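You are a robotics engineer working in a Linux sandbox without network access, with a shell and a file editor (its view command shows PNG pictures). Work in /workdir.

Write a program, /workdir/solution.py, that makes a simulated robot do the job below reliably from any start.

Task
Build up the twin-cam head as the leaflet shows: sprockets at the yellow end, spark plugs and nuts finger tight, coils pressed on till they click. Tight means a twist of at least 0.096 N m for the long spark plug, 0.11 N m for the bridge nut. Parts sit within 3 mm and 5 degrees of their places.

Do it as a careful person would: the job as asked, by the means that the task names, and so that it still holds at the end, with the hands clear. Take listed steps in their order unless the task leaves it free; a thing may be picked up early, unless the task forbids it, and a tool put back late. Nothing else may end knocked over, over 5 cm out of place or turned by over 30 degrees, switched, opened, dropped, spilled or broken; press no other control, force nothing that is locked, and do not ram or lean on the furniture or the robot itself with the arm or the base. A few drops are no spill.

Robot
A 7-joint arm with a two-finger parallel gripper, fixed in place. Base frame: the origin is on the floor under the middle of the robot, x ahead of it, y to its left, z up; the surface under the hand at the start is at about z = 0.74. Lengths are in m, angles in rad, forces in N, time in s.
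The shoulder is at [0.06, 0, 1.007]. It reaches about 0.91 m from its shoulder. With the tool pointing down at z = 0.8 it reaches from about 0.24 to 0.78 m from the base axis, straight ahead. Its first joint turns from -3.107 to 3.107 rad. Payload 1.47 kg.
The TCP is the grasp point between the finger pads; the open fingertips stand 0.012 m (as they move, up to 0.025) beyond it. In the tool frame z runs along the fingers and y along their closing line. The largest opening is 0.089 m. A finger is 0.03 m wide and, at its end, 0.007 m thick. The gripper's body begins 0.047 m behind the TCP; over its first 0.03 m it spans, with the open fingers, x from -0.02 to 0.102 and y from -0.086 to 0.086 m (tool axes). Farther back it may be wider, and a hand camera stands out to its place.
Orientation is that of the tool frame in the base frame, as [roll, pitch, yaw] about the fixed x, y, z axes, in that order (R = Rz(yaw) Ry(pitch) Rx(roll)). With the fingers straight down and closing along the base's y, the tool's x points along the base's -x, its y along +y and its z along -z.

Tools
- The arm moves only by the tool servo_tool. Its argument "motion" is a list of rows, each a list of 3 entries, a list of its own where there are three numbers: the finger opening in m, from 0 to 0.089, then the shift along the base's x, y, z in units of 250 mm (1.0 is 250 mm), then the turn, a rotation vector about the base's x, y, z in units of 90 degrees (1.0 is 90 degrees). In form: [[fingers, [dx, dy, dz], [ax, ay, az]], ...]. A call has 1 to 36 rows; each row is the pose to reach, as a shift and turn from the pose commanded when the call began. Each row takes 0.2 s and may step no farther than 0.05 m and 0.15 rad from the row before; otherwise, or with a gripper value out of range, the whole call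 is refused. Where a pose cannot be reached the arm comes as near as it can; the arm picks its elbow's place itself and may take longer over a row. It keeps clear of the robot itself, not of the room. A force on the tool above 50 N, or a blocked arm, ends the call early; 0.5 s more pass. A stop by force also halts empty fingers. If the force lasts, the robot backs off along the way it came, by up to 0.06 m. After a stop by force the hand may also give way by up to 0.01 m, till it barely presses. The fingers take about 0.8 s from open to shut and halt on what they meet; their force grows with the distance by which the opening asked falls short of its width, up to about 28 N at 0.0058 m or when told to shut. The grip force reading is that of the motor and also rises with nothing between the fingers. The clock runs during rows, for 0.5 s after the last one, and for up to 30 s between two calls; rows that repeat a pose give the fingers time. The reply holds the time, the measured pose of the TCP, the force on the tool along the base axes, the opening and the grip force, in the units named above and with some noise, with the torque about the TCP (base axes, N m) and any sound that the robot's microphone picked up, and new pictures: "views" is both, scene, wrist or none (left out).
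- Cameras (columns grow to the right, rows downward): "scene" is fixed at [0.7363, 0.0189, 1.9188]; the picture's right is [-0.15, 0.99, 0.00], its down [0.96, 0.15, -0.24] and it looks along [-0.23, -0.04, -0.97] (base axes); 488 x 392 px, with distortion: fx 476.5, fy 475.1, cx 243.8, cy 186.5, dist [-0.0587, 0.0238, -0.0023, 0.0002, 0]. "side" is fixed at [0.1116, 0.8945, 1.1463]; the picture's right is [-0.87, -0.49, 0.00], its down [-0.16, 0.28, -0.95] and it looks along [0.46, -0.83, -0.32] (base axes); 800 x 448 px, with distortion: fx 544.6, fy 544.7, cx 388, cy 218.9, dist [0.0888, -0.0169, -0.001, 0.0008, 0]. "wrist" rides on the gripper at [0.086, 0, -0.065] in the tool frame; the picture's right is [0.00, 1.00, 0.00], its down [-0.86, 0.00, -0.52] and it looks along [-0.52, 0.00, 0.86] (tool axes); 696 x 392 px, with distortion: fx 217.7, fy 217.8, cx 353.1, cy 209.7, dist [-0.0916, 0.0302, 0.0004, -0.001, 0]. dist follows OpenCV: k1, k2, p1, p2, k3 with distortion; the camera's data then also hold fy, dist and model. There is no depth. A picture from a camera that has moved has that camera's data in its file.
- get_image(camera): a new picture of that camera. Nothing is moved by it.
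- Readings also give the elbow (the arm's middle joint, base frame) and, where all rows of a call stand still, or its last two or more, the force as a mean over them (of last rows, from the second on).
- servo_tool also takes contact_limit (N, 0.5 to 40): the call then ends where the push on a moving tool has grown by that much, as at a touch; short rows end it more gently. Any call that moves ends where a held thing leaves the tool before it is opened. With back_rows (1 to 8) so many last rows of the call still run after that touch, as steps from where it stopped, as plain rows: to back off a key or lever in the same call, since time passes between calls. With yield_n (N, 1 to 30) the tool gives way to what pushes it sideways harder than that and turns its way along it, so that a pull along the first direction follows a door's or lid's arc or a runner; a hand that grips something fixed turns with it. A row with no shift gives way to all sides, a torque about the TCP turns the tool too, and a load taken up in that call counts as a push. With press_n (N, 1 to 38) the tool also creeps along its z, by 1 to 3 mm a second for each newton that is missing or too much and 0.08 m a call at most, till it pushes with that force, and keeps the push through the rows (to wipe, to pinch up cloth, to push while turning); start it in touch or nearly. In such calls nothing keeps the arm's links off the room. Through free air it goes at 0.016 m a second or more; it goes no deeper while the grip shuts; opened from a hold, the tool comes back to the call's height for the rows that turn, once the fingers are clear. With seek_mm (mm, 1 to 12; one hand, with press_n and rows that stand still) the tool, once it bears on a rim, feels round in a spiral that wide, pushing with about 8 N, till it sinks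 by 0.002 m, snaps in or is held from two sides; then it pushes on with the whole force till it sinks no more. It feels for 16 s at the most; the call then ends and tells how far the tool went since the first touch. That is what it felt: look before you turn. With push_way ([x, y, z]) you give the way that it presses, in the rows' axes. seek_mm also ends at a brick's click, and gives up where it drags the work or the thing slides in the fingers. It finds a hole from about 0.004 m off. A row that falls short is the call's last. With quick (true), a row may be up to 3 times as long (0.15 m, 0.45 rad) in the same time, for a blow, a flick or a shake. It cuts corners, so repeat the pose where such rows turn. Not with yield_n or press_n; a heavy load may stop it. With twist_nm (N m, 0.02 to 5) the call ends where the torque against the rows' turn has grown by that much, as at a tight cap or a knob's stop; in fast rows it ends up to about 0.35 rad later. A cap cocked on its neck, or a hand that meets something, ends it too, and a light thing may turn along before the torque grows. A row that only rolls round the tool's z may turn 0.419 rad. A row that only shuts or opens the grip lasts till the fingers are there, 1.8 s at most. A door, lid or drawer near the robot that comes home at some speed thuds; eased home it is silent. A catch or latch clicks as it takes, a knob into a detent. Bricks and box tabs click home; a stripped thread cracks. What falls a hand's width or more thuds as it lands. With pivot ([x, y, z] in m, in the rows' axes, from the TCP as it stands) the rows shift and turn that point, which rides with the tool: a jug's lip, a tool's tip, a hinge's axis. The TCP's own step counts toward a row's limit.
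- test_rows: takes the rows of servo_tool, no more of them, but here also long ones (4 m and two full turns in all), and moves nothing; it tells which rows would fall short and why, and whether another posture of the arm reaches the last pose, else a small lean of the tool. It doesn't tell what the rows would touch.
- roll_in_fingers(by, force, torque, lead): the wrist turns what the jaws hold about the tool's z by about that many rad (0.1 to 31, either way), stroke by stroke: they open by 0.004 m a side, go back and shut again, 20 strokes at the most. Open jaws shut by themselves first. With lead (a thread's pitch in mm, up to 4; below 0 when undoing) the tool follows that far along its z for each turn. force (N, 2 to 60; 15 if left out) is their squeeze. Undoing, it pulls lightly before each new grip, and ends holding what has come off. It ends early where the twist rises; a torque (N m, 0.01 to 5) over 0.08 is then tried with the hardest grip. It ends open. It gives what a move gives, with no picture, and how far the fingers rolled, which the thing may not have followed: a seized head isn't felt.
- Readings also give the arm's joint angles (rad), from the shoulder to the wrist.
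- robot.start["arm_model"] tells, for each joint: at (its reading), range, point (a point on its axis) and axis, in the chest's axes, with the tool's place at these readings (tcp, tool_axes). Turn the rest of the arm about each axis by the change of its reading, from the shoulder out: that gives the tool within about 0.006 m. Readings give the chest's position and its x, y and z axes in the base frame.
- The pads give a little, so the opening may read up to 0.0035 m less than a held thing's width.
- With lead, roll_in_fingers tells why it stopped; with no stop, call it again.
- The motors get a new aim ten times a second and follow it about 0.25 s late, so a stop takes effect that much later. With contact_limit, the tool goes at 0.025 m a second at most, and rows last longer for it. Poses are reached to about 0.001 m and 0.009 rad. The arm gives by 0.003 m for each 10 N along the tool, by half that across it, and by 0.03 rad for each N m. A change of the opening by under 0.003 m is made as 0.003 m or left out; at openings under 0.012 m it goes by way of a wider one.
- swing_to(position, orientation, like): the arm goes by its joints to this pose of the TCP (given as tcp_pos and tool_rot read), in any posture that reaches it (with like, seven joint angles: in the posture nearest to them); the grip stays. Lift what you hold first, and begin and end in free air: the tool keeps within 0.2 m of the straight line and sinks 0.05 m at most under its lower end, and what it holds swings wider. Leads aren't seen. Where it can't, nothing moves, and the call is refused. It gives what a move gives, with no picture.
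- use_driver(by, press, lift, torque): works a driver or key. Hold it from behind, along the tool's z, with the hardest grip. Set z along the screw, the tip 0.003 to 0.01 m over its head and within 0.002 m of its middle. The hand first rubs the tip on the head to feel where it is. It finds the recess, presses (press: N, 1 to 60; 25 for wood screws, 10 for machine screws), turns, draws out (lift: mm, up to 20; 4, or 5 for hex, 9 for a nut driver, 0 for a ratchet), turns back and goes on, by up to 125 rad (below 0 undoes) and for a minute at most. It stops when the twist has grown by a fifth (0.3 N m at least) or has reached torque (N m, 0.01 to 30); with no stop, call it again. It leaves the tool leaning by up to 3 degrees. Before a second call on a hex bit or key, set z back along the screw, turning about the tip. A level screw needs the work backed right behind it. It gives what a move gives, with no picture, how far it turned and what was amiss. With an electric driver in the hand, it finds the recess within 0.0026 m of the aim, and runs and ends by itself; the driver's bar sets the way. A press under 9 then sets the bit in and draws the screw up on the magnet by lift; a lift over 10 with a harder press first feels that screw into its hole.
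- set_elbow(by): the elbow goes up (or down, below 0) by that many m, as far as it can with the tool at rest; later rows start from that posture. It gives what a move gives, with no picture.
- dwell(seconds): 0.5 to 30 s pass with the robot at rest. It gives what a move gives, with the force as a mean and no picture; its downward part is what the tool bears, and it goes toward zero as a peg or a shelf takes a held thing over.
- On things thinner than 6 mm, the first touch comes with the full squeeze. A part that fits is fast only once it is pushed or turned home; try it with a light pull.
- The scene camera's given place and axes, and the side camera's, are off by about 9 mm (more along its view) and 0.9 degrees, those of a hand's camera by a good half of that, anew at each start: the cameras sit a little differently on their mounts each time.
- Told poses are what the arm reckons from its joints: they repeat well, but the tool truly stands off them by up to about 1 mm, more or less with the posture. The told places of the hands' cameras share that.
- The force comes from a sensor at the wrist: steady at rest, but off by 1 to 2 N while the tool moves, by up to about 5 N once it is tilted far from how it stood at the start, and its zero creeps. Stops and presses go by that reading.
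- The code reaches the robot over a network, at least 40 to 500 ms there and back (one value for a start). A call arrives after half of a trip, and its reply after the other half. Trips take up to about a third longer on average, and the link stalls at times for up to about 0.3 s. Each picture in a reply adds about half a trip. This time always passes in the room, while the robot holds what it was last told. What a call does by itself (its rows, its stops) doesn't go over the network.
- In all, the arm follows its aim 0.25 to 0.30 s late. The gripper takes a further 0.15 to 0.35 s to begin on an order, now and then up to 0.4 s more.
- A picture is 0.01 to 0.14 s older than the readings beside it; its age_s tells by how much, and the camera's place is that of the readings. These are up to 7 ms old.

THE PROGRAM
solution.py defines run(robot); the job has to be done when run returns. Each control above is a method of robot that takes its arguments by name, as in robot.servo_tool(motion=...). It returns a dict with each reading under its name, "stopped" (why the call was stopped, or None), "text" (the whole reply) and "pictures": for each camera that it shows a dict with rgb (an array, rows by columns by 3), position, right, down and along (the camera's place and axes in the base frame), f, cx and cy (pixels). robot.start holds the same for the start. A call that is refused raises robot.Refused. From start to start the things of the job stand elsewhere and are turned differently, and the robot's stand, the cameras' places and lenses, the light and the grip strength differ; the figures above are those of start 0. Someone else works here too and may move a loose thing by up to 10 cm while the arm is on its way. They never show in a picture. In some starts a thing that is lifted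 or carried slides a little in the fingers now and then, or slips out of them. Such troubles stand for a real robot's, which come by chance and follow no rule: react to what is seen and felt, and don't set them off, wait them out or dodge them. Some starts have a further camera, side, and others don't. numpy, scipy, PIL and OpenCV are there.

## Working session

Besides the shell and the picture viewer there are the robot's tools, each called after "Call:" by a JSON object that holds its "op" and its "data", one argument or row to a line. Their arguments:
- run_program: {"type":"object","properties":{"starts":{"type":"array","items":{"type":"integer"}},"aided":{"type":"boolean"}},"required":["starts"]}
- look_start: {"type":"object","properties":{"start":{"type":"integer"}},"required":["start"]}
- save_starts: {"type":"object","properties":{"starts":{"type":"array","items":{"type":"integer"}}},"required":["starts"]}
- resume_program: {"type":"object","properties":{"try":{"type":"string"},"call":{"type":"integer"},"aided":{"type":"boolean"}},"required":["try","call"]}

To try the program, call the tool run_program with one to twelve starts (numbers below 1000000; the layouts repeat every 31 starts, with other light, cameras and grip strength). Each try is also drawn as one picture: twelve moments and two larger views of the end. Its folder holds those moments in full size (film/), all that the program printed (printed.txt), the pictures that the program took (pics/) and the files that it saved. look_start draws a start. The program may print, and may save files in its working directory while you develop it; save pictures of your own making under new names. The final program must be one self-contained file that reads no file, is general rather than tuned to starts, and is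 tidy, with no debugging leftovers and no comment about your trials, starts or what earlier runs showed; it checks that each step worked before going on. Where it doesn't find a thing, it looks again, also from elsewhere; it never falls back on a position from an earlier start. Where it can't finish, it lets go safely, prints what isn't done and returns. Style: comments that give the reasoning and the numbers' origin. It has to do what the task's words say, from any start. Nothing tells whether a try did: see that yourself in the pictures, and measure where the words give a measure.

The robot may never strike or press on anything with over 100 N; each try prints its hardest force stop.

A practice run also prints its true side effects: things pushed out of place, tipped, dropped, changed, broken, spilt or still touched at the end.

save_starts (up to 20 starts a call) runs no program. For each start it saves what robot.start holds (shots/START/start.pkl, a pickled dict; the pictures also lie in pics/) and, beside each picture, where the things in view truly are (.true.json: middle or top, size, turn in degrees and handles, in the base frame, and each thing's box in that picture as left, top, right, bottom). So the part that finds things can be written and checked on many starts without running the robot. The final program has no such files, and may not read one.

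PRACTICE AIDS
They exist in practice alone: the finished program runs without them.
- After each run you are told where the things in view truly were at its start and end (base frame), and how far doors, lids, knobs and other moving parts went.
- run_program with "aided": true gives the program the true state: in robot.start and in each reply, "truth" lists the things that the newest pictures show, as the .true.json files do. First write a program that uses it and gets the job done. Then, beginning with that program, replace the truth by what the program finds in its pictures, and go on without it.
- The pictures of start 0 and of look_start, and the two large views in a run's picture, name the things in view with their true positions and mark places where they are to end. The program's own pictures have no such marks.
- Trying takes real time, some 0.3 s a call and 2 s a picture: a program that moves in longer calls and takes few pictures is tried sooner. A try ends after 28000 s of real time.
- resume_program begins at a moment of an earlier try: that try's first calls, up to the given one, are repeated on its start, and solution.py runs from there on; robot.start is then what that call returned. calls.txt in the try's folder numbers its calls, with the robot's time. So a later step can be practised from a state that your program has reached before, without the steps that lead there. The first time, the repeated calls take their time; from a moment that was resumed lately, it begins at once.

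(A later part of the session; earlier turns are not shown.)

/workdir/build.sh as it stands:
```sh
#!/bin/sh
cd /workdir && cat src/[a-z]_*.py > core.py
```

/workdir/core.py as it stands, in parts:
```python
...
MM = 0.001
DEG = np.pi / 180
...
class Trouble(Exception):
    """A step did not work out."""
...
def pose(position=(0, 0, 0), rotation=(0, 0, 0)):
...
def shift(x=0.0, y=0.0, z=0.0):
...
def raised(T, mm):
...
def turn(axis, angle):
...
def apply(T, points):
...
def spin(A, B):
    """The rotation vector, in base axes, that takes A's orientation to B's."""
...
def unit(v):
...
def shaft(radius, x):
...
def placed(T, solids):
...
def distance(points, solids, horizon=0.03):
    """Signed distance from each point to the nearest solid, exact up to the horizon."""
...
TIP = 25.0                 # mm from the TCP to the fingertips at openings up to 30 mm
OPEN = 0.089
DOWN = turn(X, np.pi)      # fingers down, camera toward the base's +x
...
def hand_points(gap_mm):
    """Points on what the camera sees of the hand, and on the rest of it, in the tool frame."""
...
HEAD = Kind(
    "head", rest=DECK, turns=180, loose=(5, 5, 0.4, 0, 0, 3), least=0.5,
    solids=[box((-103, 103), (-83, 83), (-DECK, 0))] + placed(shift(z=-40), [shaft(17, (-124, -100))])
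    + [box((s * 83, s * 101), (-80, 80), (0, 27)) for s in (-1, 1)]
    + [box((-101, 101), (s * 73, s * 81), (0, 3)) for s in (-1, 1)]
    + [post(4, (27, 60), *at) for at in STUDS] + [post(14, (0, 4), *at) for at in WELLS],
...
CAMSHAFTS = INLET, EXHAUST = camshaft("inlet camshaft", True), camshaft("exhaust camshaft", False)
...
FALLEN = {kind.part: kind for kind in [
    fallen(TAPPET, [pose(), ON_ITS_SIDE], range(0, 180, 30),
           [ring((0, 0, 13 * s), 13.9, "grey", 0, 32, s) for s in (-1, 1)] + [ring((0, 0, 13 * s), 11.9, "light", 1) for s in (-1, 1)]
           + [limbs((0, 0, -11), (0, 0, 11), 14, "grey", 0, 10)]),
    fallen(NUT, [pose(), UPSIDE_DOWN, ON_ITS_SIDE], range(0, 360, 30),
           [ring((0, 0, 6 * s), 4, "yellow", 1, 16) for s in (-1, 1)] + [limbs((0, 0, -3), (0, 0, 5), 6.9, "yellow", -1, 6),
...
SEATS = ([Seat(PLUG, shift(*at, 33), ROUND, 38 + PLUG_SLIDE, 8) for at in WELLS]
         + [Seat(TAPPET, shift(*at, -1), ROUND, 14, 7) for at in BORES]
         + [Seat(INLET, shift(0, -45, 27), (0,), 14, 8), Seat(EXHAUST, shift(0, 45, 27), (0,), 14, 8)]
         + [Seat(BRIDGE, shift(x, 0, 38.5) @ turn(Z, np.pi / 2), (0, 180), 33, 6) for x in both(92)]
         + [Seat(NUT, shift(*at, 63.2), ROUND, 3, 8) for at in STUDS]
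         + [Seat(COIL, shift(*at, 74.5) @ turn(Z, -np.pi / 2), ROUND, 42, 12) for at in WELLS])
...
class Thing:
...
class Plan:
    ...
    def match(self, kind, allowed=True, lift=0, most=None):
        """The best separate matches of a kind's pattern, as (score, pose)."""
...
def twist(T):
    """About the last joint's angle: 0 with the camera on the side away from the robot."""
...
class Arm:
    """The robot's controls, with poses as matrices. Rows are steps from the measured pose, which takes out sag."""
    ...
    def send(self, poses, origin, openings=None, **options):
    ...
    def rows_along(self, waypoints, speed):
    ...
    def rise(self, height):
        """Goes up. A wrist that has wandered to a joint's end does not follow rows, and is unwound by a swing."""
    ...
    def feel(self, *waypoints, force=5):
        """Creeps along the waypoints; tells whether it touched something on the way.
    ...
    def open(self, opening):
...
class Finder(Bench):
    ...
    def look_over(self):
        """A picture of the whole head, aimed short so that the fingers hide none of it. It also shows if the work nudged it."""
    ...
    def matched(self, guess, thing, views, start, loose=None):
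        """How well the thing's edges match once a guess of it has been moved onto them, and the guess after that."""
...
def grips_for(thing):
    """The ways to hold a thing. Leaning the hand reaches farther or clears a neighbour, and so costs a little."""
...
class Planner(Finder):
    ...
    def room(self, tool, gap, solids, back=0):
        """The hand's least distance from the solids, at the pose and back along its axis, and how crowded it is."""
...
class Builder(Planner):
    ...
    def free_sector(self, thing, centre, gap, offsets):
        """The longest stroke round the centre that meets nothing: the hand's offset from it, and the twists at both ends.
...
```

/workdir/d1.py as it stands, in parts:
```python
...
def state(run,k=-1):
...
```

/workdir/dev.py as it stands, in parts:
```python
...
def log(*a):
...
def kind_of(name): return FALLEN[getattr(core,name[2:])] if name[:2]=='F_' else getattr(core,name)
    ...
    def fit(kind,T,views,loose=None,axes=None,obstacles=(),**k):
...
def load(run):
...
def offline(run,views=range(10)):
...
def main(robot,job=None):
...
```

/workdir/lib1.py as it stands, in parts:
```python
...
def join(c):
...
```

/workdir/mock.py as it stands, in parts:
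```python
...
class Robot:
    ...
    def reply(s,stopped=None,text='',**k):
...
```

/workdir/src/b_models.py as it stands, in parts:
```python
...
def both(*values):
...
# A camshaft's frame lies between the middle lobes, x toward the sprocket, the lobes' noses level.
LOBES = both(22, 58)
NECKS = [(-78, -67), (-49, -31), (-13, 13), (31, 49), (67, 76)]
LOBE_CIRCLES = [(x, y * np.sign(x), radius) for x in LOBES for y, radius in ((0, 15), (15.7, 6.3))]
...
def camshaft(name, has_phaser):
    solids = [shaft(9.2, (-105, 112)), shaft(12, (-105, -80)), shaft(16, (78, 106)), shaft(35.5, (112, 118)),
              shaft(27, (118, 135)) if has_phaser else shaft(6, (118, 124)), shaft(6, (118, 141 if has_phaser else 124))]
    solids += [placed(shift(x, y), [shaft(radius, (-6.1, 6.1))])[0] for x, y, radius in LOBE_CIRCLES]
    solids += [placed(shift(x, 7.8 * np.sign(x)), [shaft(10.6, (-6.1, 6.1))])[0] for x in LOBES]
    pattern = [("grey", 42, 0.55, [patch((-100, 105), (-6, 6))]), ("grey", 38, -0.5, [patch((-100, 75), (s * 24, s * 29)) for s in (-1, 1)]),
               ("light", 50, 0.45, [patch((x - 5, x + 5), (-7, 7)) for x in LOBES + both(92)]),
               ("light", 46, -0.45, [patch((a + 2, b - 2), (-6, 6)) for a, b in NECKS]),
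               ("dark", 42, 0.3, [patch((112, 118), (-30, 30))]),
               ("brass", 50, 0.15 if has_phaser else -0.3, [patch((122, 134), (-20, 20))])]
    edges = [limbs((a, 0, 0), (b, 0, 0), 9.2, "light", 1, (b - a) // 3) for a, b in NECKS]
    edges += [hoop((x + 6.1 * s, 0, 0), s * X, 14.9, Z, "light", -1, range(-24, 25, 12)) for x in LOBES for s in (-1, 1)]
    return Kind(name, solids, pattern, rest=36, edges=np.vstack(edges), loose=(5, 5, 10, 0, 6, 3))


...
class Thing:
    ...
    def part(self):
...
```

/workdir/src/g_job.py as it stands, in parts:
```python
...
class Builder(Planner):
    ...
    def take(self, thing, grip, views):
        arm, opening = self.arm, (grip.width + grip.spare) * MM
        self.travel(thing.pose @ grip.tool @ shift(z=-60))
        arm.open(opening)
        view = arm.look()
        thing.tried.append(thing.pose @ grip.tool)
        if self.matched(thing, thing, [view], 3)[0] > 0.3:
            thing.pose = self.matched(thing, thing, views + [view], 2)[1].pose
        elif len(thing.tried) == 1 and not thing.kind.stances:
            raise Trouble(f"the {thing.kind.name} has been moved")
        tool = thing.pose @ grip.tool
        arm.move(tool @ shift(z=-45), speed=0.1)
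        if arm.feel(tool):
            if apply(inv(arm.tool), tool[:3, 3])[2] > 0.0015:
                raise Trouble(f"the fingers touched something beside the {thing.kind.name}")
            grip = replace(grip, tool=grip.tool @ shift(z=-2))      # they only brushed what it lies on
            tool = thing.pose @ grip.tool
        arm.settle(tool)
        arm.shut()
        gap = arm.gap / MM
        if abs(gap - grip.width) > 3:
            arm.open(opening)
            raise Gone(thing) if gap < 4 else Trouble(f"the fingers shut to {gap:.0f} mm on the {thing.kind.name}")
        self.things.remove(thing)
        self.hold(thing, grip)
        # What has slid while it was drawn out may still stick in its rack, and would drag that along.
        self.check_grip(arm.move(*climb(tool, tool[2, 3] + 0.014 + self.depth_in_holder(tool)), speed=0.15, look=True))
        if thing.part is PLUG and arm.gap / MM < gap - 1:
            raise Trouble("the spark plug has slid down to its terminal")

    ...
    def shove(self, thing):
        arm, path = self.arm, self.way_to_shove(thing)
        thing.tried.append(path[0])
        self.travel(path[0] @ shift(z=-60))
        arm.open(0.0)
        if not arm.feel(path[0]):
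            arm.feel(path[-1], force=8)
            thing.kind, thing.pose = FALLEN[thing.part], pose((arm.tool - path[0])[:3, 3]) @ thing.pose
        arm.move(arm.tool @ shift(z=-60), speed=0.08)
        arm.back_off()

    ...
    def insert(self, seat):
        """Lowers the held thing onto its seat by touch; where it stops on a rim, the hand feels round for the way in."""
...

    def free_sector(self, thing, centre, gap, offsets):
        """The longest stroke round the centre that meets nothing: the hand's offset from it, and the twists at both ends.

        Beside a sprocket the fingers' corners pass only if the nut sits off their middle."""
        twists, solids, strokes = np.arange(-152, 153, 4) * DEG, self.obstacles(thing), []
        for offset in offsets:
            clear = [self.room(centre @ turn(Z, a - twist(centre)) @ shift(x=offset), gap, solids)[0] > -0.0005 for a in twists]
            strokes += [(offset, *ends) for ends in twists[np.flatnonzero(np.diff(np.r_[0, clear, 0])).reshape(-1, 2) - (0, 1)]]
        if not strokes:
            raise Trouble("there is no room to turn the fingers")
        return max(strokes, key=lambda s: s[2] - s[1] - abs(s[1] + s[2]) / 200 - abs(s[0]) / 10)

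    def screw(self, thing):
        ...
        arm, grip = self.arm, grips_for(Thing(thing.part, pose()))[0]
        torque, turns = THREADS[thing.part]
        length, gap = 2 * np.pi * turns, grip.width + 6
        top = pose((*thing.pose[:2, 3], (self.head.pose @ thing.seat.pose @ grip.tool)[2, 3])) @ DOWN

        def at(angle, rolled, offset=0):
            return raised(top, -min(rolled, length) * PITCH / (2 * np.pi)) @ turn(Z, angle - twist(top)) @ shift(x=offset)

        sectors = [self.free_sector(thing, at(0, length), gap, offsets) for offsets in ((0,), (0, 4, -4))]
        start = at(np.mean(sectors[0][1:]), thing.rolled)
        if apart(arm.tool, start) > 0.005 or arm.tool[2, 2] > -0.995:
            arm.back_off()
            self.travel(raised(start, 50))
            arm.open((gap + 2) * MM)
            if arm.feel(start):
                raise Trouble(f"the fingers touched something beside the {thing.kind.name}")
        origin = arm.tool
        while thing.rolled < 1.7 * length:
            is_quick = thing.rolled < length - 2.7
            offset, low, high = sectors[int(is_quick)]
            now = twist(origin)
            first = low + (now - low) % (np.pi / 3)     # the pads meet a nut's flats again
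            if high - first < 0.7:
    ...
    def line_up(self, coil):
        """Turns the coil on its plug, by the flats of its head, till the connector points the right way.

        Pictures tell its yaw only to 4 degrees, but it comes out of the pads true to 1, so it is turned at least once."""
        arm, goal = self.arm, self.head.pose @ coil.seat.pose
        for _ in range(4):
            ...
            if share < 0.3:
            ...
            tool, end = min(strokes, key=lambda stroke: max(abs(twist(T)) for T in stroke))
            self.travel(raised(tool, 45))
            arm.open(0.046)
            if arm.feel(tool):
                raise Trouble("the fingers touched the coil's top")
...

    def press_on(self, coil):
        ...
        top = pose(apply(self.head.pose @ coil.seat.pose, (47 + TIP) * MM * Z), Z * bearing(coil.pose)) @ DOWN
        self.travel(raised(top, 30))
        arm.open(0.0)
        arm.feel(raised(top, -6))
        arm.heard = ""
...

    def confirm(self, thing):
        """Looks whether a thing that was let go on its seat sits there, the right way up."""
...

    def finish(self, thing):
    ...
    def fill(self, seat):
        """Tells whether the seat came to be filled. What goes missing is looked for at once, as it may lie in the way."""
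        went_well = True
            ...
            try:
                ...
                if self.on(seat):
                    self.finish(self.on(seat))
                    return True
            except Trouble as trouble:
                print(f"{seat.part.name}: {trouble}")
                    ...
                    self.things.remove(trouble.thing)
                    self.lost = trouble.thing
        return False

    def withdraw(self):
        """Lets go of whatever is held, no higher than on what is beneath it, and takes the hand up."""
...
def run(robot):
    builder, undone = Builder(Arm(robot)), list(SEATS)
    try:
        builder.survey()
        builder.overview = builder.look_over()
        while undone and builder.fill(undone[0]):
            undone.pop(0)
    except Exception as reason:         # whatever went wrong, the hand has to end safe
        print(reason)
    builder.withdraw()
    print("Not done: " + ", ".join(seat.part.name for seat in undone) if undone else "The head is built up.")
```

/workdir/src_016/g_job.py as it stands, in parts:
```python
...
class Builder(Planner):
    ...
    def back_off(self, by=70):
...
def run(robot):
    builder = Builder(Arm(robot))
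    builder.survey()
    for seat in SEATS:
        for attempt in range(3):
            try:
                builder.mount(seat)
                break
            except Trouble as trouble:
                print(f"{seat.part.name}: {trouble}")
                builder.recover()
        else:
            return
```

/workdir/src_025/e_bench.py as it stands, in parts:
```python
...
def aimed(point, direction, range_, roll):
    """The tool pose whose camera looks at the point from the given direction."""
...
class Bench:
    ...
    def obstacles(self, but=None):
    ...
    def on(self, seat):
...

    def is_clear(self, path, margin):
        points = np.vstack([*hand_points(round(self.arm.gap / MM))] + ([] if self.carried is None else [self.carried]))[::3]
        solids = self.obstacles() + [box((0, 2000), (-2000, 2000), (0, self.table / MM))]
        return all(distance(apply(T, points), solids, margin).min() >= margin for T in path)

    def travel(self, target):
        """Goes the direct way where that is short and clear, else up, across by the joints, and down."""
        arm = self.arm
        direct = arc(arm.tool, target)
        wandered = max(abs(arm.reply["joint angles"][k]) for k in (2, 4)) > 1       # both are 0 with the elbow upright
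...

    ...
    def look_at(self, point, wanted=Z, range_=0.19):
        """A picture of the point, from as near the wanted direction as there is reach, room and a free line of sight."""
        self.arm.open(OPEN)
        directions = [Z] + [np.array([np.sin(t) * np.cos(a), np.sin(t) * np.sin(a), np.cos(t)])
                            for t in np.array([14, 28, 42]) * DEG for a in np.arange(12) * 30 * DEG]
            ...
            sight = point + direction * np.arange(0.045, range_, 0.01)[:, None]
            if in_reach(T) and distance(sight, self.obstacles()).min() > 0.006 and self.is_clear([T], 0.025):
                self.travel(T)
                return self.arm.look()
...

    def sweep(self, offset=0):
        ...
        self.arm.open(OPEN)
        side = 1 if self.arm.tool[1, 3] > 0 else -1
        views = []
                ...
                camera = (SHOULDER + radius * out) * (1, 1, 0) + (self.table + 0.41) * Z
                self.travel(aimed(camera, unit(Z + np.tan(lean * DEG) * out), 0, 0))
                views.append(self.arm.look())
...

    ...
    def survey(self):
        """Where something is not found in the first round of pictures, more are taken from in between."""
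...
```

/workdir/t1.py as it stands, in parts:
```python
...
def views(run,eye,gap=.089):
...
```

```bash
cd /workdir && cat > d20.py <<'E'
from d1 import *
b,L,V=state('026_start35',17)
v=L['views'][177]
cam=[t for t in b.things if t.part is INLET][0]
for g in (89,34): print('gap',g,distance(apply(v['tool'],np.vstack(hand_points(g))),cam.solids).min())
b,L,V=state('027_start36',17)
grip=grips_for(Thing(NUT,pose()))[0]
for si in (16,17):
    thing=b.on(SEATS[si])
    cams=[s for t in b.things if t.part in CAMSHAFTS for s in t.solids]
    for up in (0,2):
      top=raised(pose((*thing.pose[:2,3],(b.head.pose@thing.seat.pose@grip.tool)[2,3]))@DOWN,-7.5+up)
      tw=np.arange(-152,153,8)
      print('seat',si,'up',up); print('     ',' '.join(f'{a:4d}' for a in tw))
      for off in (0,4,-4,7,-7,10,-10):
        print(f'{off:4d} ',' '.join(f'{1000*distance(apply(top@turn(Z,a*DEG-twist(top))@shift(x=off),np.vstack(hand_points(20))),cams).min():4.1f}' for a in tw))
    top=raised(top,-2)
    print([np.round(np.array(b.free_sector(thing,top,20,o))*[1,1/DEG,1/DEG]) for o in((0,),(0,4,-4))])
E
python3 d20.py
```

```text
gap 89 -0.006385115152762442
gap 34 0.0032259490644510843
seat 16 up 0
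      -152 -144 -136 -128 -120 -112 -104  -96  -88  -80  -72  -64  -56  -48  -40  -32  -24  -16   -8    0    8   16   24   32   40   48   56   64   72   80   88   96  104  112  120  128  136  144  152
   0   0.1  1.0  2.5  3.7  5.4  7.0  5.4  2.7  0.1 -1.4 -1.9 -1.8 -0.6  0.2  0.8  1.1  0.5 -0.7 -1.1 -0.7 -1.9 -1.8 -0.8  0.7  1.8  3.0  4.5  6.3  6.2  4.1  1.4 -1.0 -1.3 -2.4 -0.9 -0.7  0.8  0.7  0.5
   4   2.6  4.3  5.8  7.2  8.7 10.3  9.4  6.6  4.0  1.7 -0.3  0.0 -0.4  0.1  0.9  1.1  0.6 -0.7 -2.1 -1.6 -2.6 -2.4 -2.6 -1.8 -0.9  0.6  2.6  3.9  2.2  0.1 -2.2 -2.7 -2.1 -2.6 -0.8 -0.6  0.8  0.8  0.5
  -4  -1.8 -0.9 -0.3  1.6  3.6  3.0  1.4 -1.3 -2.8 -2.8 -2.1 -1.8 -0.8  0.3  0.7  1.0  0.5 -0.7  0.3  0.2 -0.5  0.4  1.9  3.4  5.1  6.6  7.9  9.5 10.1  8.1  5.3  2.8  0.6 -0.5 -0.1 -0.7  0.7  0.7  0.5
   7   5.0  6.8  8.5 10.1 11.4 12.1 12.2  9.6  6.9  4.4  2.3  0.5  0.4  0.4  0.7  1.0  0.5 -0.7 -2.6 -2.3 -2.9 -2.1 -2.9 -2.4 -2.2 -0.3  1.9  1.0 -0.8 -2.7 -2.4 -2.9 -2.3 -2.0 -1.1 -0.5  0.6  0.8  0.6
  -7  -2.2 -2.9 -1.3  0.8  2.1  0.1 -1.6 -2.9 -2.1 -2.5 -1.5 -2.0 -0.2 -0.0  1.0  1.0  0.6  0.3  1.6  0.9  0.7  2.2  4.1  5.9  7.7  9.3 10.7 12.0 12.1 11.1  8.2  5.6  3.3  1.3 -0.2  0.8  0.7  0.8  0.6
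  10   7.4  9.4 11.3 12.2 12.1 12.2 12.2 12.0  9.8  7.2  4.8  2.8  1.1  0.7  0.7  0.7  0.3 -0.5 -2.6 -3.0 -2.9 -3.0 -2.8 -2.3 -2.0 -0.1  0.4 -1.9 -2.8 -2.2 -3.0 -2.2 -2.5 -1.6 -1.4 -0.0  0.5  0.9  0.8
 -10  -2.7 -2.4 -1.1  0.6 -0.8 -2.9 -1.6 -2.9 -2.4 -2.9 -2.0 -1.8 -0.5 -0.2  1.0  0.7  0.3  1.6  1.9  1.7  2.7  4.4  6.4  8.4 10.3 12.1 12.1 12.1 12.2 12.1 11.2  8.5  6.0  3.8  1.9  0.4  1.2  1.1  0.8
seat 16 up 2
      -152 -144 -136 -128 -120 -112 -104  -96  -88  -80  -72  -64  -56  -48  -40  -32  -24  -16   -8    0    8   16   24   32   40   48   56   64   72   80   88   96  104  112  120  128  136  144  152
   0   1.1  2.4  3.4  4.9  6.6  7.0  5.4  2.7  0.1 -0.6 -1.8 -0.2  0.1  1.2  1.8  1.9  1.3  0.0  0.8 -0.7 -1.7 -0.4  0.8  1.6  2.9  4.1  5.7  7.5  6.2  4.1  1.4  0.2 -1.3 -1.0 -0.3  0.9  1.2  2.2  1.6
   4   3.9  5.4  6.9  8.1  9.6 10.9  9.4  6.6  4.0  1.7  0.9  0.4 -0.0  1.4  1.7  1.9  1.3 -0.3 -0.2 -1.6 -2.6 -2.4 -1.3 -0.3  0.4  2.2  4.1  3.9  2.2  0.1 -1.9 -2.4 -1.5 -0.9 -0.4  1.0  1.2  2.2  1.6
  -4  -1.0 -0.4  1.3  3.1  5.0  3.0  1.4 -0.8 -2.8 -1.7 -1.7 -0.1  0.2  1.1  1.8  2.0  1.2  1.1  1.3  0.2  0.2  1.9  3.1  4.7  6.1  7.5  8.8 10.4 10.1  8.1  5.3  2.8  0.8  0.9 -0.1  0.8  1.3  2.3  1.7
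   7   6.2  7.9  9.4 10.8 12.2 13.7 12.4  9.6  6.9  4.4  2.3  1.3  1.6  1.0  1.9  2.0  1.2 -0.3 -0.6 -2.3 -2.9 -2.1 -2.8 -2.1 -0.6  1.3  3.2  1.0 -0.8 -2.7 -2.0 -2.9 -1.8 -1.2  0.1  0.7  1.3  2.3  1.7
  -7  -2.1 -1.4  0.3  2.3  2.1  0.1 -1.6 -2.8 -2.1 -2.4 -1.5 -0.3 -0.1  1.5  1.7  1.9  1.3  2.1  1.6  1.0  1.9  3.6  5.4  7.0  8.7 10.2 11.5 12.9 13.1 11.1  8.2  5.6  3.3  1.6  1.7  1.2  1.2  2.1  1.6
  10   8.6 10.4 12.1 13.6 14.1 14.1 14.2 12.6  9.8  7.2  4.8  2.9  1.8  2.3  2.0  2.1  1.2 -0.4 -0.8 -3.0 -2.9 -3.0 -2.8 -1.9 -0.3  0.7  0.4 -1.9 -2.8 -2.0 -2.4 -2.2 -2.0 -1.3  0.2  0.4  1.6  2.1  1.8
 -10  -2.3 -1.1  0.2  1.7 -0.8 -2.9 -1.5 -2.9 -1.7 -2.7 -1.1 -0.6  0.3  1.2  1.7  1.9  2.2  2.5  1.9  2.5  4.0  5.7  7.6  9.5 11.3 12.9 14.1 14.1 14.2 14.1 11.2  8.5  6.0  3.8  2.2  2.0  2.1  2.0  1.6
[array([ 0., 28., 92.]), array([ -4.,  16., 108.])]
seat 17 up 0
      -152 -144 -136 -128 -120 -112 -104  -96  -88  -80  -72  -64  -56  -48  -40  -32  -24  -16   -8    0    8   16   24   32   40   48   56   64   72   80   88   96  104  112  120  128  136  144  152
   0  -0.5 -0.9 -2.5 -2.0 -1.7  0.5  3.2  5.4  6.3  4.4  2.7  1.8  0.1 -0.6 -1.6 -2.6 -1.4 -1.0 -1.3 -0.2  0.4  0.3  0.3 -1.2 -1.7 -2.6 -1.3 -0.7  1.8  4.7  6.2  5.3  3.5  2.1  0.9  0.3 -1.4 -2.5 -2.1
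   4  -0.6 -0.7 -0.4 -0.1  2.0  4.5  7.2  9.4  9.2  7.6  6.3  4.8  3.4  1.6  0.5 -1.1 -0.4  0.4 -0.7 -0.2  0.3  0.3  0.4 -1.3 -1.6 -2.8 -2.1 -2.8 -2.1  0.7  2.3  3.9  1.8 -0.1 -1.3 -2.4 -2.4 -2.6 -2.7
  -4  -0.4 -1.1 -2.5 -2.2 -2.6 -2.6 -0.8  1.4  3.2  2.8  0.8 -1.0 -1.6 -2.0 -2.9 -2.7 -2.4 -2.1 -1.3 -0.1  0.5  0.4  0.3 -1.0 -0.3 -0.9  0.9  3.2  5.8  8.7 10.1  8.4  6.9  5.6  4.1  2.5  1.0 -0.4 -0.8
   7   0.1 -0.0  0.6  2.5  4.8  7.4 10.2 12.2 11.8 10.4  9.1  7.5  5.7  4.0  2.3  0.5  0.3  1.0  0.4 -0.1  0.6  0.5  0.1 -0.9 -1.8 -2.1 -2.8 -2.8 -2.5 -2.3 -0.7  1.3  1.0 -1.1 -2.4 -2.5 -2.9 -2.3 -2.9
  -7  -0.7 -0.9 -2.6 -2.1 -2.7 -2.2 -2.9 -1.6  0.3  2.1 -0.1 -2.0 -2.9 -2.2 -2.7 -2.8 -2.9 -2.0 -1.3 -0.3  0.3  0.4  0.3  0.5 -0.3  1.5  3.6  6.1  8.8 11.7 12.1 11.1  9.7  8.2  6.6  4.8  3.2  1.3  0.1
  10   0.2  1.2  3.0  5.2  7.6 10.3 12.1 12.2 12.1 12.1 11.8 10.1  8.3  6.4  4.4  2.6  1.2  1.3  1.8  0.5  0.8  0.8 -0.2 -0.4 -2.1 -1.5 -2.5 -2.1 -2.9 -1.6 -2.9 -1.6  0.9 -0.8 -2.7 -2.1 -2.7 -2.7 -2.8
 -10  -0.6 -1.2 -2.0 -2.3 -2.9 -2.3 -2.8 -2.2 -2.7 -0.4  0.2 -1.8 -2.5 -2.6 -2.3 -2.5 -2.9 -2.1 -1.3 -0.0  0.3  0.6  0.8  0.4  2.0  4.1  6.4  8.9 11.7 12.3 12.2 12.1 12.2 11.0  9.2  7.4  5.4  3.4  1.8
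seat 17 up 2
      -152 -144 -136 -128 -120 -112 -104  -96  -88  -80  -72  -64  -56  -48  -40  -32  -24  -16   -8    0    8   16   24   32   40   48   56   64   72   80   88   96  104  112  120  128  136  144  152
   0   0.9 -0.5 -0.8 -2.0 -0.6  0.5  3.2  5.4  7.1  5.7  4.0  2.6  1.6  0.5 -0.6 -1.6 -1.4  0.2  0.1  0.6  1.7  1.7  0.6  0.3 -0.5 -1.6 -1.3 -0.1  1.8  4.7  6.2  6.6  4.8  3.2  2.2  0.9  0.2 -0.8 -2.1
   4   1.0 -0.6  0.2  0.6  2.0  4.5  7.2  9.4 10.2  8.6  7.2  5.9  4.5  3.0  1.6  0.4 -0.4  0.6  1.2  0.6  1.6  1.8  0.5  0.4 -0.7 -1.6 -1.6 -2.6 -1.6  0.7  2.3  4.2  3.3  1.5 -0.2 -0.8 -1.6 -2.4 -2.7
  -4   0.8 -0.4 -0.8 -2.2 -1.9 -2.6 -0.6  1.4  3.2  4.3  2.4  0.6 -0.9 -1.6 -2.3 -1.9 -2.4 -0.2 -0.6  0.6  1.7  1.6  0.7  0.2 -0.3  0.8  0.9  3.2  5.8  8.7 10.2  9.4  7.8  6.6  5.2  3.9  2.3  1.2 -0.4
   7   0.6  1.4  1.1  2.5  4.8  7.4 10.2 12.4 12.6 11.2  9.8  8.4  6.9  5.2  3.8  2.0  0.5  1.0  1.9  1.2  1.6  1.5  0.9  0.1 -0.2 -1.8 -1.7 -2.8 -2.2 -2.3 -0.7  1.3  2.6  0.5 -1.2 -2.5 -2.9 -2.3 -2.9
  -7   0.9 -0.5 -1.0 -1.6 -2.4 -1.9 -2.9 -1.6  0.3  2.4  1.5 -0.4 -2.0 -2.2 -2.3 -2.8 -2.9 -0.6 -0.8  0.6  1.6  1.7  0.5  1.0  1.3  1.6  3.6  6.1  8.8 11.7 13.2 11.9 10.5  9.2  7.7  6.0  4.5  2.9  1.2
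  10   2.0  1.6  3.0  5.2  7.6 10.3 13.2 14.2 14.1 13.9 12.6 11.0  9.3  7.6  5.7  3.9  2.4  1.4  1.9  2.2  1.5  1.3  1.3 -0.3 -0.4 -1.5 -2.4 -2.1 -2.7 -1.6 -2.9 -1.6  0.9  0.8 -1.0 -2.0 -2.7 -2.7 -2.8
 -10   0.5  0.0 -1.2 -1.8 -2.9 -1.9 -2.8 -2.0 -2.7 -0.4  1.3 -0.1 -1.7 -2.4 -2.2 -2.5 -2.9 -0.8 -0.8  0.7  1.5  1.4  1.8  1.6  2.2  4.1  6.4  8.9 11.7 14.2 14.1 14.1 13.2 11.8 10.2  8.4  6.7  4.8  3.1
[array([   0., -112.,  -52.]), array([   4., -128.,  -36.])]
```

```bash
cd /workdir && cp -r src src_027 && cat > d21.py <<'E'
from dev import *
import glob
for run in sys.argv[1:]:
    b,L,V=offline(run,views=None)
    for f in L['fits']:
        if f['who']=='confirm' and 'INLET' in f['kind'] or f['who']=='confirm' and 'EXHAUST' in f['kind']:
            kind=FALLEN[kind_of(f['kind']).part]; views=[V[i] for i in f['views']]
            tr=[x['tilt'] for x in views[-1].truth if kind.name==x['name']]
            out=[]
            for r in (0,-10,10):
                T,share=fit(kind,f['T']@turn(X,r*DEG),views,loose=(2,1,1,10,0,0),obstacles=f['k']['obstacles'],start=4)
                out.append(f"{(spin(f['T'],T)@T[:3,0])/DEG:5.1f} ({share:.2f})")
            print(run,kind.name[:5],tr,*out)
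E
python3 d21.py 027_start31 027_start32 027_start33 027_start34 027_start36 027_start37 027_start38 027_start42 026_start18 026_start20 026_start35 026_start49 026_start51
```

```text
027_start31 inlet [0]   1.9 (0.74)   1.5 (0.73)   2.4 (0.73)
027_start31 exhau [4]   4.4 (0.67)   3.8 (0.67)   5.0 (0.68)
027_start32 inlet [0]   0.3 (0.83)  -0.9 (0.83)   1.1 (0.82)
027_start32 exhau [0]   0.1 (0.81)  -0.4 (0.81)   0.6 (0.81)
027_start33 inlet [0]   1.3 (0.80)   0.3 (0.80)   2.1 (0.80)
027_start33 exhau [0]   0.5 (0.78)   0.3 (0.77)   0.9 (0.78)
027_start34 inlet [0]   0.2 (0.82)  -0.1 (0.82)   0.8 (0.82)
027_start34 exhau [0]   2.0 (0.78)  -1.4 (0.75)   4.9 (0.80)
027_start36 inlet [0]   1.6 (0.76)   0.9 (0.76)   1.9 (0.76)
027_start36 exhau [0]   3.2 (0.74)   2.3 (0.73)   3.9 (0.75)
027_start37 inlet [0]   0.1 (0.81)  -0.2 (0.81)   0.5 (0.82)
027_start37 exhau [0]   3.6 (0.76)   2.3 (0.77)   3.8 (0.77)
027_start38 inlet [0]   2.6 (0.77)   2.1 (0.76)   3.0 (0.77)
027_start38 exhau [0]   3.8 (0.75)   3.2 (0.76)   6.5 (0.79)
027_start42 inlet [0]   3.3 (0.81)   2.9 (0.81)   4.2 (0.81)
027_start42 exhau [0]   4.0 (0.80)   3.5 (0.80)   4.2 (0.80)Traceback (most recent call last):
  File "/workdir/d21.py", line 4, in <module>
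    b,L,V=offline(run,views=None)
          ~~~~~~~^^^^^^^^^^^^^^^^
  File "/workdir/dev.py", line 66, in offline
    b.head=Thing(HEAD,b.yellow_end_first(T,[V[i] for i in range(10)]))
                      ~~~~~~~~~~~~~~~~~~^^^^^^^^^^^^^^^^^^^^^^^^^^^^^
  File "/workdir/core.py", line 1225, in yellow_end_first
    views = views + [self.look_at(apply(end, np.array([0.11, -0.09, -0.02])), end[:3, :3] @ (1, -1, 1.5), 0.25)]
                     ~~~~~~~~~~~~^^^^^^^^^^^^^^^^^^^^^^^^^^^^^^^^^^^^^^^^^^^^^^^^^^^^^^^^^^^^^^^^^^^^^^^^^^^^^^
  File "/workdir/core.py", line 1133, in look_at
    self.arm.open(OPEN)
    ^^^^^^^^^^^^^
AttributeError: 'FakeArm' object has no attribute 'open'
```

```bash
cd /workdir && cat > d21.py <<'E'
from dev import *
import glob
for run in sys.argv[1:]:
    L,V,eye=load(run)
    head=[f for f in L['fits'] if f['who']=='look_over'][-1]['T']
    things=[Thing(kind_of(n),T,None if s is None else SEATS[s]) for n,T,s in L['states'][17]]
    lo=[i for i,v in enumerate(L['views']) if v['who']=='look_over']
    last=lo[-3]
    idx=[i for i,v in enumerate(L['views']) if lo[-7]<i<=last and v['who']=='carry' and v['tool'][2,3]>.9]
    for cam in [t for t in things if t.part in CAMSHAFTS]:
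        kind=FALLEN[cam.part]; T0=head@cam.seat.pose
        obs=[s for t in things if t is not cam for s in t.solids]+placed(head,HEAD.solids)
        tr=[x['tilt'] for x in V[last].truth if kind.name==x['name']]
        out=[]
        for ids in ([last],idx+[last]):
            views=[V[i] for i in ids]
            T,share=max((fit(kind,T0@turn(X,r*DEG),views,loose=(2,1,1,10,0,0),obstacles=obs,start=3) for r in (0,-12,12,-24,24)),key=lambda r:r[1])
            out.append(f"{(spin(T0,T)@T[:3,0])/DEG:5.1f} ({share:.2f})")
        print(run,kind.name[:5],tr,*out)
E
python3 d21.py 027_start31 027_start32 027_start33 027_start34 027_start36 027_start37 027_start38 027_start42 026_start18 026_start35
```

```text
027_start31 inlet [0]   1.2 (0.79)   0.7 (0.74)
027_start31 exhau [0]   1.2 (0.74)   0.1 (0.66)
027_start32 inlet [0]   6.5 (0.88)   0.4 (0.82)
027_start32 exhau [0]  -2.9 (0.82)   0.2 (0.75)
027_start33 inlet [0]   5.9 (0.85)   0.7 (0.79)
027_start33 exhau [0]   1.9 (0.82)   0.3 (0.76)
027_start34 inlet [0]  10.0 (0.86)   0.7 (0.83)
027_start34 exhau [0]   1.4 (0.80)   1.1 (0.76)
027_start36 inlet [0]   4.6 (0.80)   0.0 (0.76)
027_start36 exhau [12]  10.5 (0.77)   0.3 (0.70)
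027_start37 inlet [0]   6.8 (0.87)   0.3 (0.83)
027_start37 exhau [0]   8.6 (0.81)   0.8 (0.76)
027_start38 inlet [0]   6.6 (0.78)  -1.3 (0.77)
027_start38 exhau [0]  -2.1 (0.81)   0.2 (0.72)
027_start42 inlet [0]   2.4 (0.83)  -0.3 (0.81)
027_start42 exhau [0]   0.3 (0.78)   0.1 (0.75)
026_start18 inlet [0]   7.1 (0.90)  -0.4 (0.83)
026_start18 exhau [0]   5.4 (0.87)   0.3 (0.84)
026_start35 inlet [0]   5.4 (0.84)  -0.3 (0.78)
026_start35 exhau [0]   0.6 (0.85)   0.1 (0.73)
```

```bash
cd /workdir && python3 - <<'E'
def sub(f,a,b):
    s=open(f).read(); assert s.count(a)==1,(f,a,s.count(a)); open(f,'w').write(s.replace(a,b))
f='src/e_bench.py'
sub(f,'''    def is_clear(self, path, margin):
        points = np.vstack([*hand_points(round(self.arm.gap / MM))] + ([] if self.carried is None else [self.carried]))[::3]
''','''    def is_clear(self, path, margin, gap=None):
        hand = hand_points(round((self.arm.gap if gap is None else gap) / MM))
        points = np.vstack([*hand] + ([] if self.carried is None else [self.carried]))[::3]
''')
sub(f,'''    def travel(self, target):
        """Goes the direct way where that is short and clear, else up, across by the joints, and down."""
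        arm = self.arm
''','''    def travel(self, target, opening=None):
        """Goes the direct way where that is short and clear, else up, across by the joints, and down.

        The fingers are set first, as the room at the target was reckoned for that opening."""
        arm = self.arm
        if opening not in (None, arm.opening):
            if not self.is_clear([arm.tool], 0.008, opening):
                arm.rise(self.table + 0.25)
            arm.open(opening)
''')
sub(f,'''        self.arm.open(OPEN)
        directions = [Z]''','''        directions = [Z]''')
sub(f,'''self.is_clear([T], 0.025):
                self.travel(T)''','''self.is_clear([T], 0.025, OPEN):
                self.travel(T, OPEN)''')
sub(f,'''        self.arm.open(OPEN)
        side = 1''','''        side = 1''')
sub(f,'''self.travel(aimed(camera, unit(Z + np.tan(lean * DEG) * out), 0, 0))''','''self.travel(aimed(camera, unit(Z + np.tan(lean * DEG) * out), 0, 0), OPEN)''')
f='src/g_job.py'
sub(f,'''        self.travel(thing.pose @ grip.tool @ shift(z=-60))
        arm.open(opening)
''','''        self.travel(thing.pose @ grip.tool @ shift(z=-60), opening)
''')
sub(f,'''        self.travel(path[0] @ shift(z=-60))
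        arm.open(0.0)
''','''        self.travel(path[0] @ shift(z=-60), 0.0)
''')
sub(f,'''            self.travel(raised(start, 50))
            arm.open((gap + 2) * MM)
''','''            self.travel(raised(start, 50), (gap + 2) * MM)
''')
sub(f,'''            self.travel(raised(tool, 45))
            arm.open(0.046)
''','''            self.travel(raised(tool, 45), 0.046)
''')
sub(f,'''        self.travel(raised(top, 30))
        arm.open(0.0)
''','''        self.travel(raised(top, 30), 0.0)
''')
sub(f,'''    def free_sector(self, thing, centre, gap, offsets):
        """The longest stroke round the centre that meets nothing: the hand's offset from it, and the twists at both ends.

        Beside a sprocket the fingers' corners pass only if the nut sits off their middle."""
        twists, solids, strokes = np.arange(-152, 153, 4) * DEG, self.obstacles(thing), []
        for offset in offsets:
            clear = [self.room(centre @ turn(Z, a - twist(centre)) @ shift(x=offset), gap, solids)[0] > -0.0005 for a in twists]
            strokes += [(offset, *ends) for ends in twists[np.flatnonzero(np.diff(np.r_[0, clear, 0])).reshape(-1, 2) - (0, 1)]]
        if not strokes:
            raise Trouble("there is no room to turn the fingers")
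        return max(strokes, key=lambda s: s[2] - s[1] - abs(s[1] + s[2]) / 200 - abs(s[0]) / 10)
''','''    def free_sector(self, thing, centre, gap, offsets, needed):
        """The longest stroke round the centre that meets nothing: the hand's offset from it, and the twists at both ends.

        Beside a sprocket the fingers' corners pass only if the nut sits off their middle. The lightest touch would
        turn the camshaft, so the margin is the widest that leaves the angle needed."""
        twists, solids = np.arange(-152, 153, 4) * DEG, self.obstacles(thing)
        rooms = np.array([[self.room(centre @ turn(Z, a - twist(centre)) @ shift(x=offset), gap, solids)[0] for a in twists]
                          for offset in offsets])
        for margin in np.arange(2, -1.1, -0.5) * MM:
            strokes = [(offset, low, high) for offset, clear in zip(offsets, rooms > margin)
                       for low, high in twists[np.flatnonzero(np.diff(np.r_[0, clear, 0])).reshape(-1, 2) - (0, 1)]
                       if high - low > needed * DEG]
            if strokes:
                return max(strokes, key=lambda s: s[2] - s[1] - abs(s[1] + s[2]) / 200 - abs(s[0]) / 15)
        raise Trouble("there is no room to turn the fingers")
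''')
sub(f,'''        sectors = [self.free_sector(thing, at(0, length), gap, offsets) for offsets in ((0,), (0, 4, -4))]
''','''        # From flat to flat it is 60 degrees; after a shorter stroke the shutting pads turn a nut the rest of the way.
        sectors = [self.free_sector(thing, at(0, length), gap, *wish) for wish in (((0,), 46), ((0, 5, -5), 70))]
''')
sub(f,'''    def confirm(self, thing):''','''    def level_lobes(self, cam):
        """A camshaft turns freely. If its lobes' noses no longer lie level, the fingertips roll it back by the sprocket's rim.

        Pictures from all round tell its turn to about 1.5 degrees."""
        arm, goal = self.arm, self.head.pose @ cam.seat.pose
        rim = min((goal @ shift(x=116, z=SPROCKET + TIP) @ turn(Z, a * DEG) @ DOWN for a in both(90)), key=lambda T: abs(twist(T)))
        for _ in range(5):
            views = [self.look_at(apply(goal, 0.045 * s * X), goal[:3, :3] @ (0.8 * s, side, 1), 0.15)
                     for s, side in ((-1, -0.4), (-1, 0.4), (1, 0.4), (1, -0.4))]
            guesses = [Thing(cam.kind, goal @ turn(X, a * DEG)) for a in range(-60, 61, 15)]
            _, found = max((self.matched(guess, cam, views, 3, (2, 1, 1, 10, 0, 0)) for guess in guesses), key=lambda match: match[0])
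            roll = spin(goal, found.pose) @ goal[:3, 0]
            if abs(roll) < 4 * DEG:
                return
            way = goal[:3, 1] * np.clip(roll * SPROCKET, -14, 14) * MM
            self.travel(raised(pose(-way / 2) @ rim, 30), 0.0)
            arm.feel(raised(pose(-way / 2) @ rim, -4), force=3)
            arm.send(arm.rows_along([pose(way) @ arm.tool], 0.005)[1:], arm.tool, press_n=4)
            arm.back_off()
        raise Trouble(f"the lobes of the {cam.kind.name} do not lie level")

    def confirm(self, thing):''')
sub(f,'''    builder, undone = Builder(Arm(robot)), list(SEATS)
    try:
        builder.survey()
        builder.overview = builder.look_over()
        while undone and builder.fill(undone[0]):
            undone.pop(0)
    except Exception as reason:         # whatever went wrong, the hand has to end safe
        print(reason)
    builder.withdraw()
    print("Not done: " + ", ".join(seat.part.name for seat in undone) if undone else "The head is built up.")''',
'''    builder = Builder(Arm(robot))
    undone = [seat.part.name for seat in SEATS] + ["levelling the cam lobes"]
    try:
        builder.survey()
        builder.overview = builder.look_over()
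        for seat in SEATS:
            builder.fill(seat)
            undone.pop(0)
        for seat in SEATS:
            if seat.part in CAMSHAFTS:
                builder.level_lobes(builder.on(seat))
        undone.pop(0)
    except Exception as reason:         # whatever went wrong, the hand has to end safe
        print(reason)
    builder.withdraw()
    print("Not done: " + ", ".join(undone) if undone else "The head is built up.")''')
sub(f,'''        """Tells whether the seat came to be filled. What goes missing is looked for at once, as it may lie in the way."""''',
'''        """Tries till the seat is filled. What goes missing is looked for at once, as it may lie in the way."""''')
sub(f,'''                    self.finish(self.on(seat))
                    return True
''','''                    return self.finish(self.on(seat))
''')
sub(f,'''                    self.lost = trouble.thing
        return False
''','''                    self.lost = trouble.thing
        raise Trouble(f"giving up on the {seat.part.name}")
''')
f='src/b_models.py'
sub(f,'''LOBES = both(22, 58)
''','''SPROCKET = 35.5             # radius
LOBES = both(22, 58)
''')
sub(f,'shaft(35.5, (112, 118))','shaft(SPROCKET, (112, 118))')
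E
./build.sh; cat wrapper.py; cat exp1.py | head -40; tail -5 runs/027_start36/calls.txt | cut -c1-150; time python3 mock.py 017_start1 | tail -5
```

```text
import sys; sys.path.insert(0,'/workdir')
import dev
def run(robot): dev.main(robot)
from dev import *
def settle(b,th):
    T=th.pose.copy(); part=th.part
    if part is BRIDGE:
        F=th.level; th.pose=pose(T[:3,3],Z*heading(F))@inv(F)@T; th.pose[2,3]=b.table+.009; return
    a=th.axis; goal=Z*np.sign(a[2]) if abs(a[2])>.7 else unit(a*(1,1,0)); w=np.cross(a,goal)
    th.pose=pose(rotation=unit(w)*np.arcsin(min(norm(w),1)))@T; th.pose[:3,3]=T[:3,3]; th.pose[2,3]=b.table+{TAPPET:.0135,NUT:.0062,PLUG:.008}[part]
def truth_of(b,th):
    P=th.pose[:3,3]; ts=[t for t in b.arm.reply['truth'] if th.kind.name.split()[-1] in t['name'] and norm(np.array(t['centre'])-P)<.09]
    return min(ts,key=lambda t:norm(np.array(t['centre'])-P)) if ts else None
def shots(b,th,tag,n=3):
    v=b.look_at(th.pose[:3,3],range_=.18); P=th.pose[:3,3]; t=None
    if th.part is NUT:
        m=Plan([v],b.table,P[:2]-.06,P[:2]+.06).match(NUT,most=1,lift=round((P[2]-b.table)/MM-6))
        if m: th.pose[:2,3]=m[0][1][:2,3]
    else:
        t=truth_of(b,th); log('truth',t)
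        if t: th.pose[:3,3]=t['centre']+.0009*Z
    vs=[v]+[b.look_at(th.pose[:3,3],Z+.7*np.array([np.cos(a),np.sin(a),0]),.15) for a in (bearing(th.pose)+np.array([.6,2.2,-1.6][:n]))]
    LOG.setdefault('fallen',[]).append(dict(tag=tag,part=th.kind.name,pose=th.pose.copy(),views=[v.index for v in vs],truth=t)); log('FALLEN',tag,th.pose[:3,3],th.axis,[v.index for v in vs])
def lay(b,th,up,tag,views=None):
    grip,goal=b.moving_grip(th,None,up); log('missing',b.righting(th,grip,up)[1]/DEG)
    b.take(th,grip,views); b.put_down(goal); settle(b,th); shots(b,th,tag)
def attempt(b,f,*a):
    try: f(*a)
    except Trouble as e:
        log('!! TROUBLE',e); b.held=b.carried=None; b.arm.holding=False; b.arm.rise(1.03)
def near(b,part): return sorted([t for t in b.things if t.part is part and t.stands==(part in(TAPPET,NUT,PLUG)) and t.pose[2,3]<.8],key=lambda t:abs(apart(t.pose,pose(SHOULDER))-.58))
def drop(b,part,P,way,tag):
    """lets go while moving over the point P (head frame)"""
    th=near(b,part)[0]; vs=b.look_closely(th); seat=[s for s in SEATS if s.part is part][0]; g=b.mounting_grip(th,seat); b.take(th,g,vs)
    T=b.head.pose@shift(*P)@b.way_onto(seat,g); T[:3,3]=apply(b.head.pose,np.array(P)*MM); tool=T@g.tool; d=b.head.pose[:3,:3]@np.array(way)*.02
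    b.carry(pose(-2*d)@tool); arm=b.arm; arm.holding=False; t0=arm.tool
    arm.send([pose(d*k)@t0 for k in range(1,5)],t0,[0]+[arm.gap+.012]*3); b.held=b.carried=None; b.back_off()
    th.pose=T.copy(); th.pose[2,3]=(b.table+.08 if abs(P[0])<103 and abs(P[1])<83 else b.table)+part.rest*MM*(part is not PLUG)
    LOG.setdefault('over',[]).append(b.check_head().index); shots(b,th,tag,2); b.things.append(th)
def job(robot):
    b=Builder(Arm(robot)); b.survey()
    if abs(robot.start['tcp_pos'][1]-.1796)<1e-3:
        def plug():
893 2134.3 s servo_tool
894 2135.2 s servo_tool
895 2137.5 s servo_tool
896 2138.4 s servo_tool
897 2140.3 s servo_tool
the lobes of the inlet camshaft do not lie level
Not done: levelling the cam lobes
sim 1648 real 54
real	1m7.565s
user	1m11.349s
sys	0m0.720s
```

```bash
cd /workdir && sed -i 's/for a in range(-60, 61, 15)\]/for a in [0] + both(15, 30, 45, 60)]/' src/g_job.py && ./build.sh && cat > exp2.py <<'E'
from d1 import *
RUN='027_start36'
def job(robot):
    b0,L,V=state(RUN)
    b=Builder(Arm(robot)); b.arm.opening=b.arm.gap; b.arm.eye=b0.arm.eye
    for k in('table','head','things','plan','mat'): setattr(b,k,getattr(b0,k))
    arm=b.arm
    def truth():
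        b.look_over(); log('TRUTH',[(x['name'][:5],x['tilt'],x['centre']) for x in arm.reply['truth'] if 'shaft' in x['name']])
    cams=[b.on(SEATS[10]),b.on(SEATS[11])]
    def spoil(cam,mm):
        goal=b.head.pose@cam.seat.pose
        rim = min((goal @ shift(x=116, z=SPROCKET + TIP) @ turn(Z, a * DEG) @ DOWN for a in both(90)), key=lambda T: abs(twist(T)))
        way=goal[:3,1]*mm*MM
        b.travel(raised(pose(-way / 2) @ rim, 30), 0.0)
        arm.feel(raised(pose(-way / 2) @ rim, -4), force=3)
        arm.send(arm.rows_along([pose(way) @ arm.tool], 0.005)[1:], arm.tool, press_n=4)
        arm.back_off()
    truth()
    for c in cams: b.level_lobes(c)
    truth()
    for a,c in ((14,-5),(-18,18)):
        spoil(cams[0],a); spoil(cams[1],c); truth()
        for c in cams: b.level_lobes(c)
        truth()
    b.withdraw()
E
cat > solution.py <<'E'
import sys; sys.path.insert(0,'/workdir')
import dev, exp2
def run(robot): dev.main(robot, exp2.job)
E
```

```text
(no output)
```

Call:
{"op": "resume_program", "data": {
  "try": "027_start36",
  "call": 897,
  "aided": true
}}

```text
start 36: the program crashed; ended at 2514 s after 162 calls; force stops 0; side effects: none; picture: runs/028_start36/film.png
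truly, at the start (base frame, m): bucket tappet middle [0.701, 0.444, 0.753], turned -107.0 degrees; bucket tappet middle [0.376, 0.378, 0.753], turned 180.0 degrees; bucket tappet middle [0.641, 0.06, 0.753], turned 120.0 degrees; bucket tappet middle [0.636, -0.025, 0.753], turned -102.0 degrees; bucket tappet middle [0.505, 0.276, 0.753], turned 164.0 degrees; bucket tappet middle [0.401, -0.056, 0.753], turned 156.0 degrees; bucket tappet middle [0.534, 0.494, 0.753], turned 103.0 degrees; bucket tappet middle [0.703, 0.299, 0.753], turned 154.0 degrees; inlet camshaft middle [0.511, -0.363, 0.783], turned -90.0 degrees; exhaust camshaft middle [0.698, -0.411, 0.768], turned 145.0 degrees; cam bridge middle [0.412, 0.526, 0.752], turned 113.0 degrees; cam bridge middle [0.378, 0.216, 0.752], turned -122.0 degrees; long spark plug middle [0.399, -0.163, 0.788], turned -84.0 degrees; long spark plug middle [0.405, -0.223, 0.788], turned -84.0 degrees; pencil coil middle [0.312, -0.298, 0.754], turned -76.0 degrees; pencil coil middle [0.294, -0.428, 0.753], turned 157.0 degrees
truly, at the end (base frame, m): bucket tappet middle [0.565, -0.058, 0.819], turned 136.0 degrees; bucket tappet middle [0.475, 0.058, 0.819], turned 62.0 degrees; bucket tappet middle [0.565, 0.022, 0.819], turned 121.0 degrees; bucket tappet middle [0.475, -0.022, 0.819], turned 164.0 degrees; bucket tappet middle [0.475, -0.058, 0.819], turned -100.0 degrees; bucket tappet middle [0.565, 0.058, 0.819], turned 133.0 degrees; bucket tappet middle [0.565, -0.022, 0.819], turned 119.0 degrees; inlet camshaft middle [0.475, -0.019, 0.847], turned -90.0 degrees; exhaust camshaft middle [0.565, -0.01, 0.847], turned -90.0 degrees; cam bridge middle [0.52, -0.093, 0.86], turned 90.0 degrees; cam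 bridge middle [0.52, 0.091, 0.86], turned -90.0 degrees; long spark plug middle [0.52, 0.04, 0.848], turned -47.0 degrees; long spark plug middle [0.52, -0.04, 0.848], turned -47.0 degrees; pencil coil middle [0.513, 0.04, 0.894], turned -90.0 degrees; pencil coil middle [0.513, -0.04, 0.894], turned -90.0 degrees; bridge nut middle [0.451, -0.092, 0.876], turned -126.0 degrees
Traceback (most recent call last):
  File "solution.py", line 3, in run
    def run(robot): dev.main(robot, exp2.job)
                    ~~~~~~~~^^^^^^^^^^^^^^^^^
  File "/workdir/dev.py", line 101, in main
    try: (job or core.run)(robot)
         ~~~~~~~~~~~~~~~~~^^^^^^^
  File "/workdir/exp2.py", line 24, in job
    for c in cams: b.level_lobes(c)
                   ~~~~~~~~~~~~~^^^
  File "/workdir/core.py", line 1966, in level_lobes
    raise Trouble(f"the lobes of the {cam.kind.name} do not lie level")
core.Trouble: the lobes of the inlet camshaft do not lie level
```

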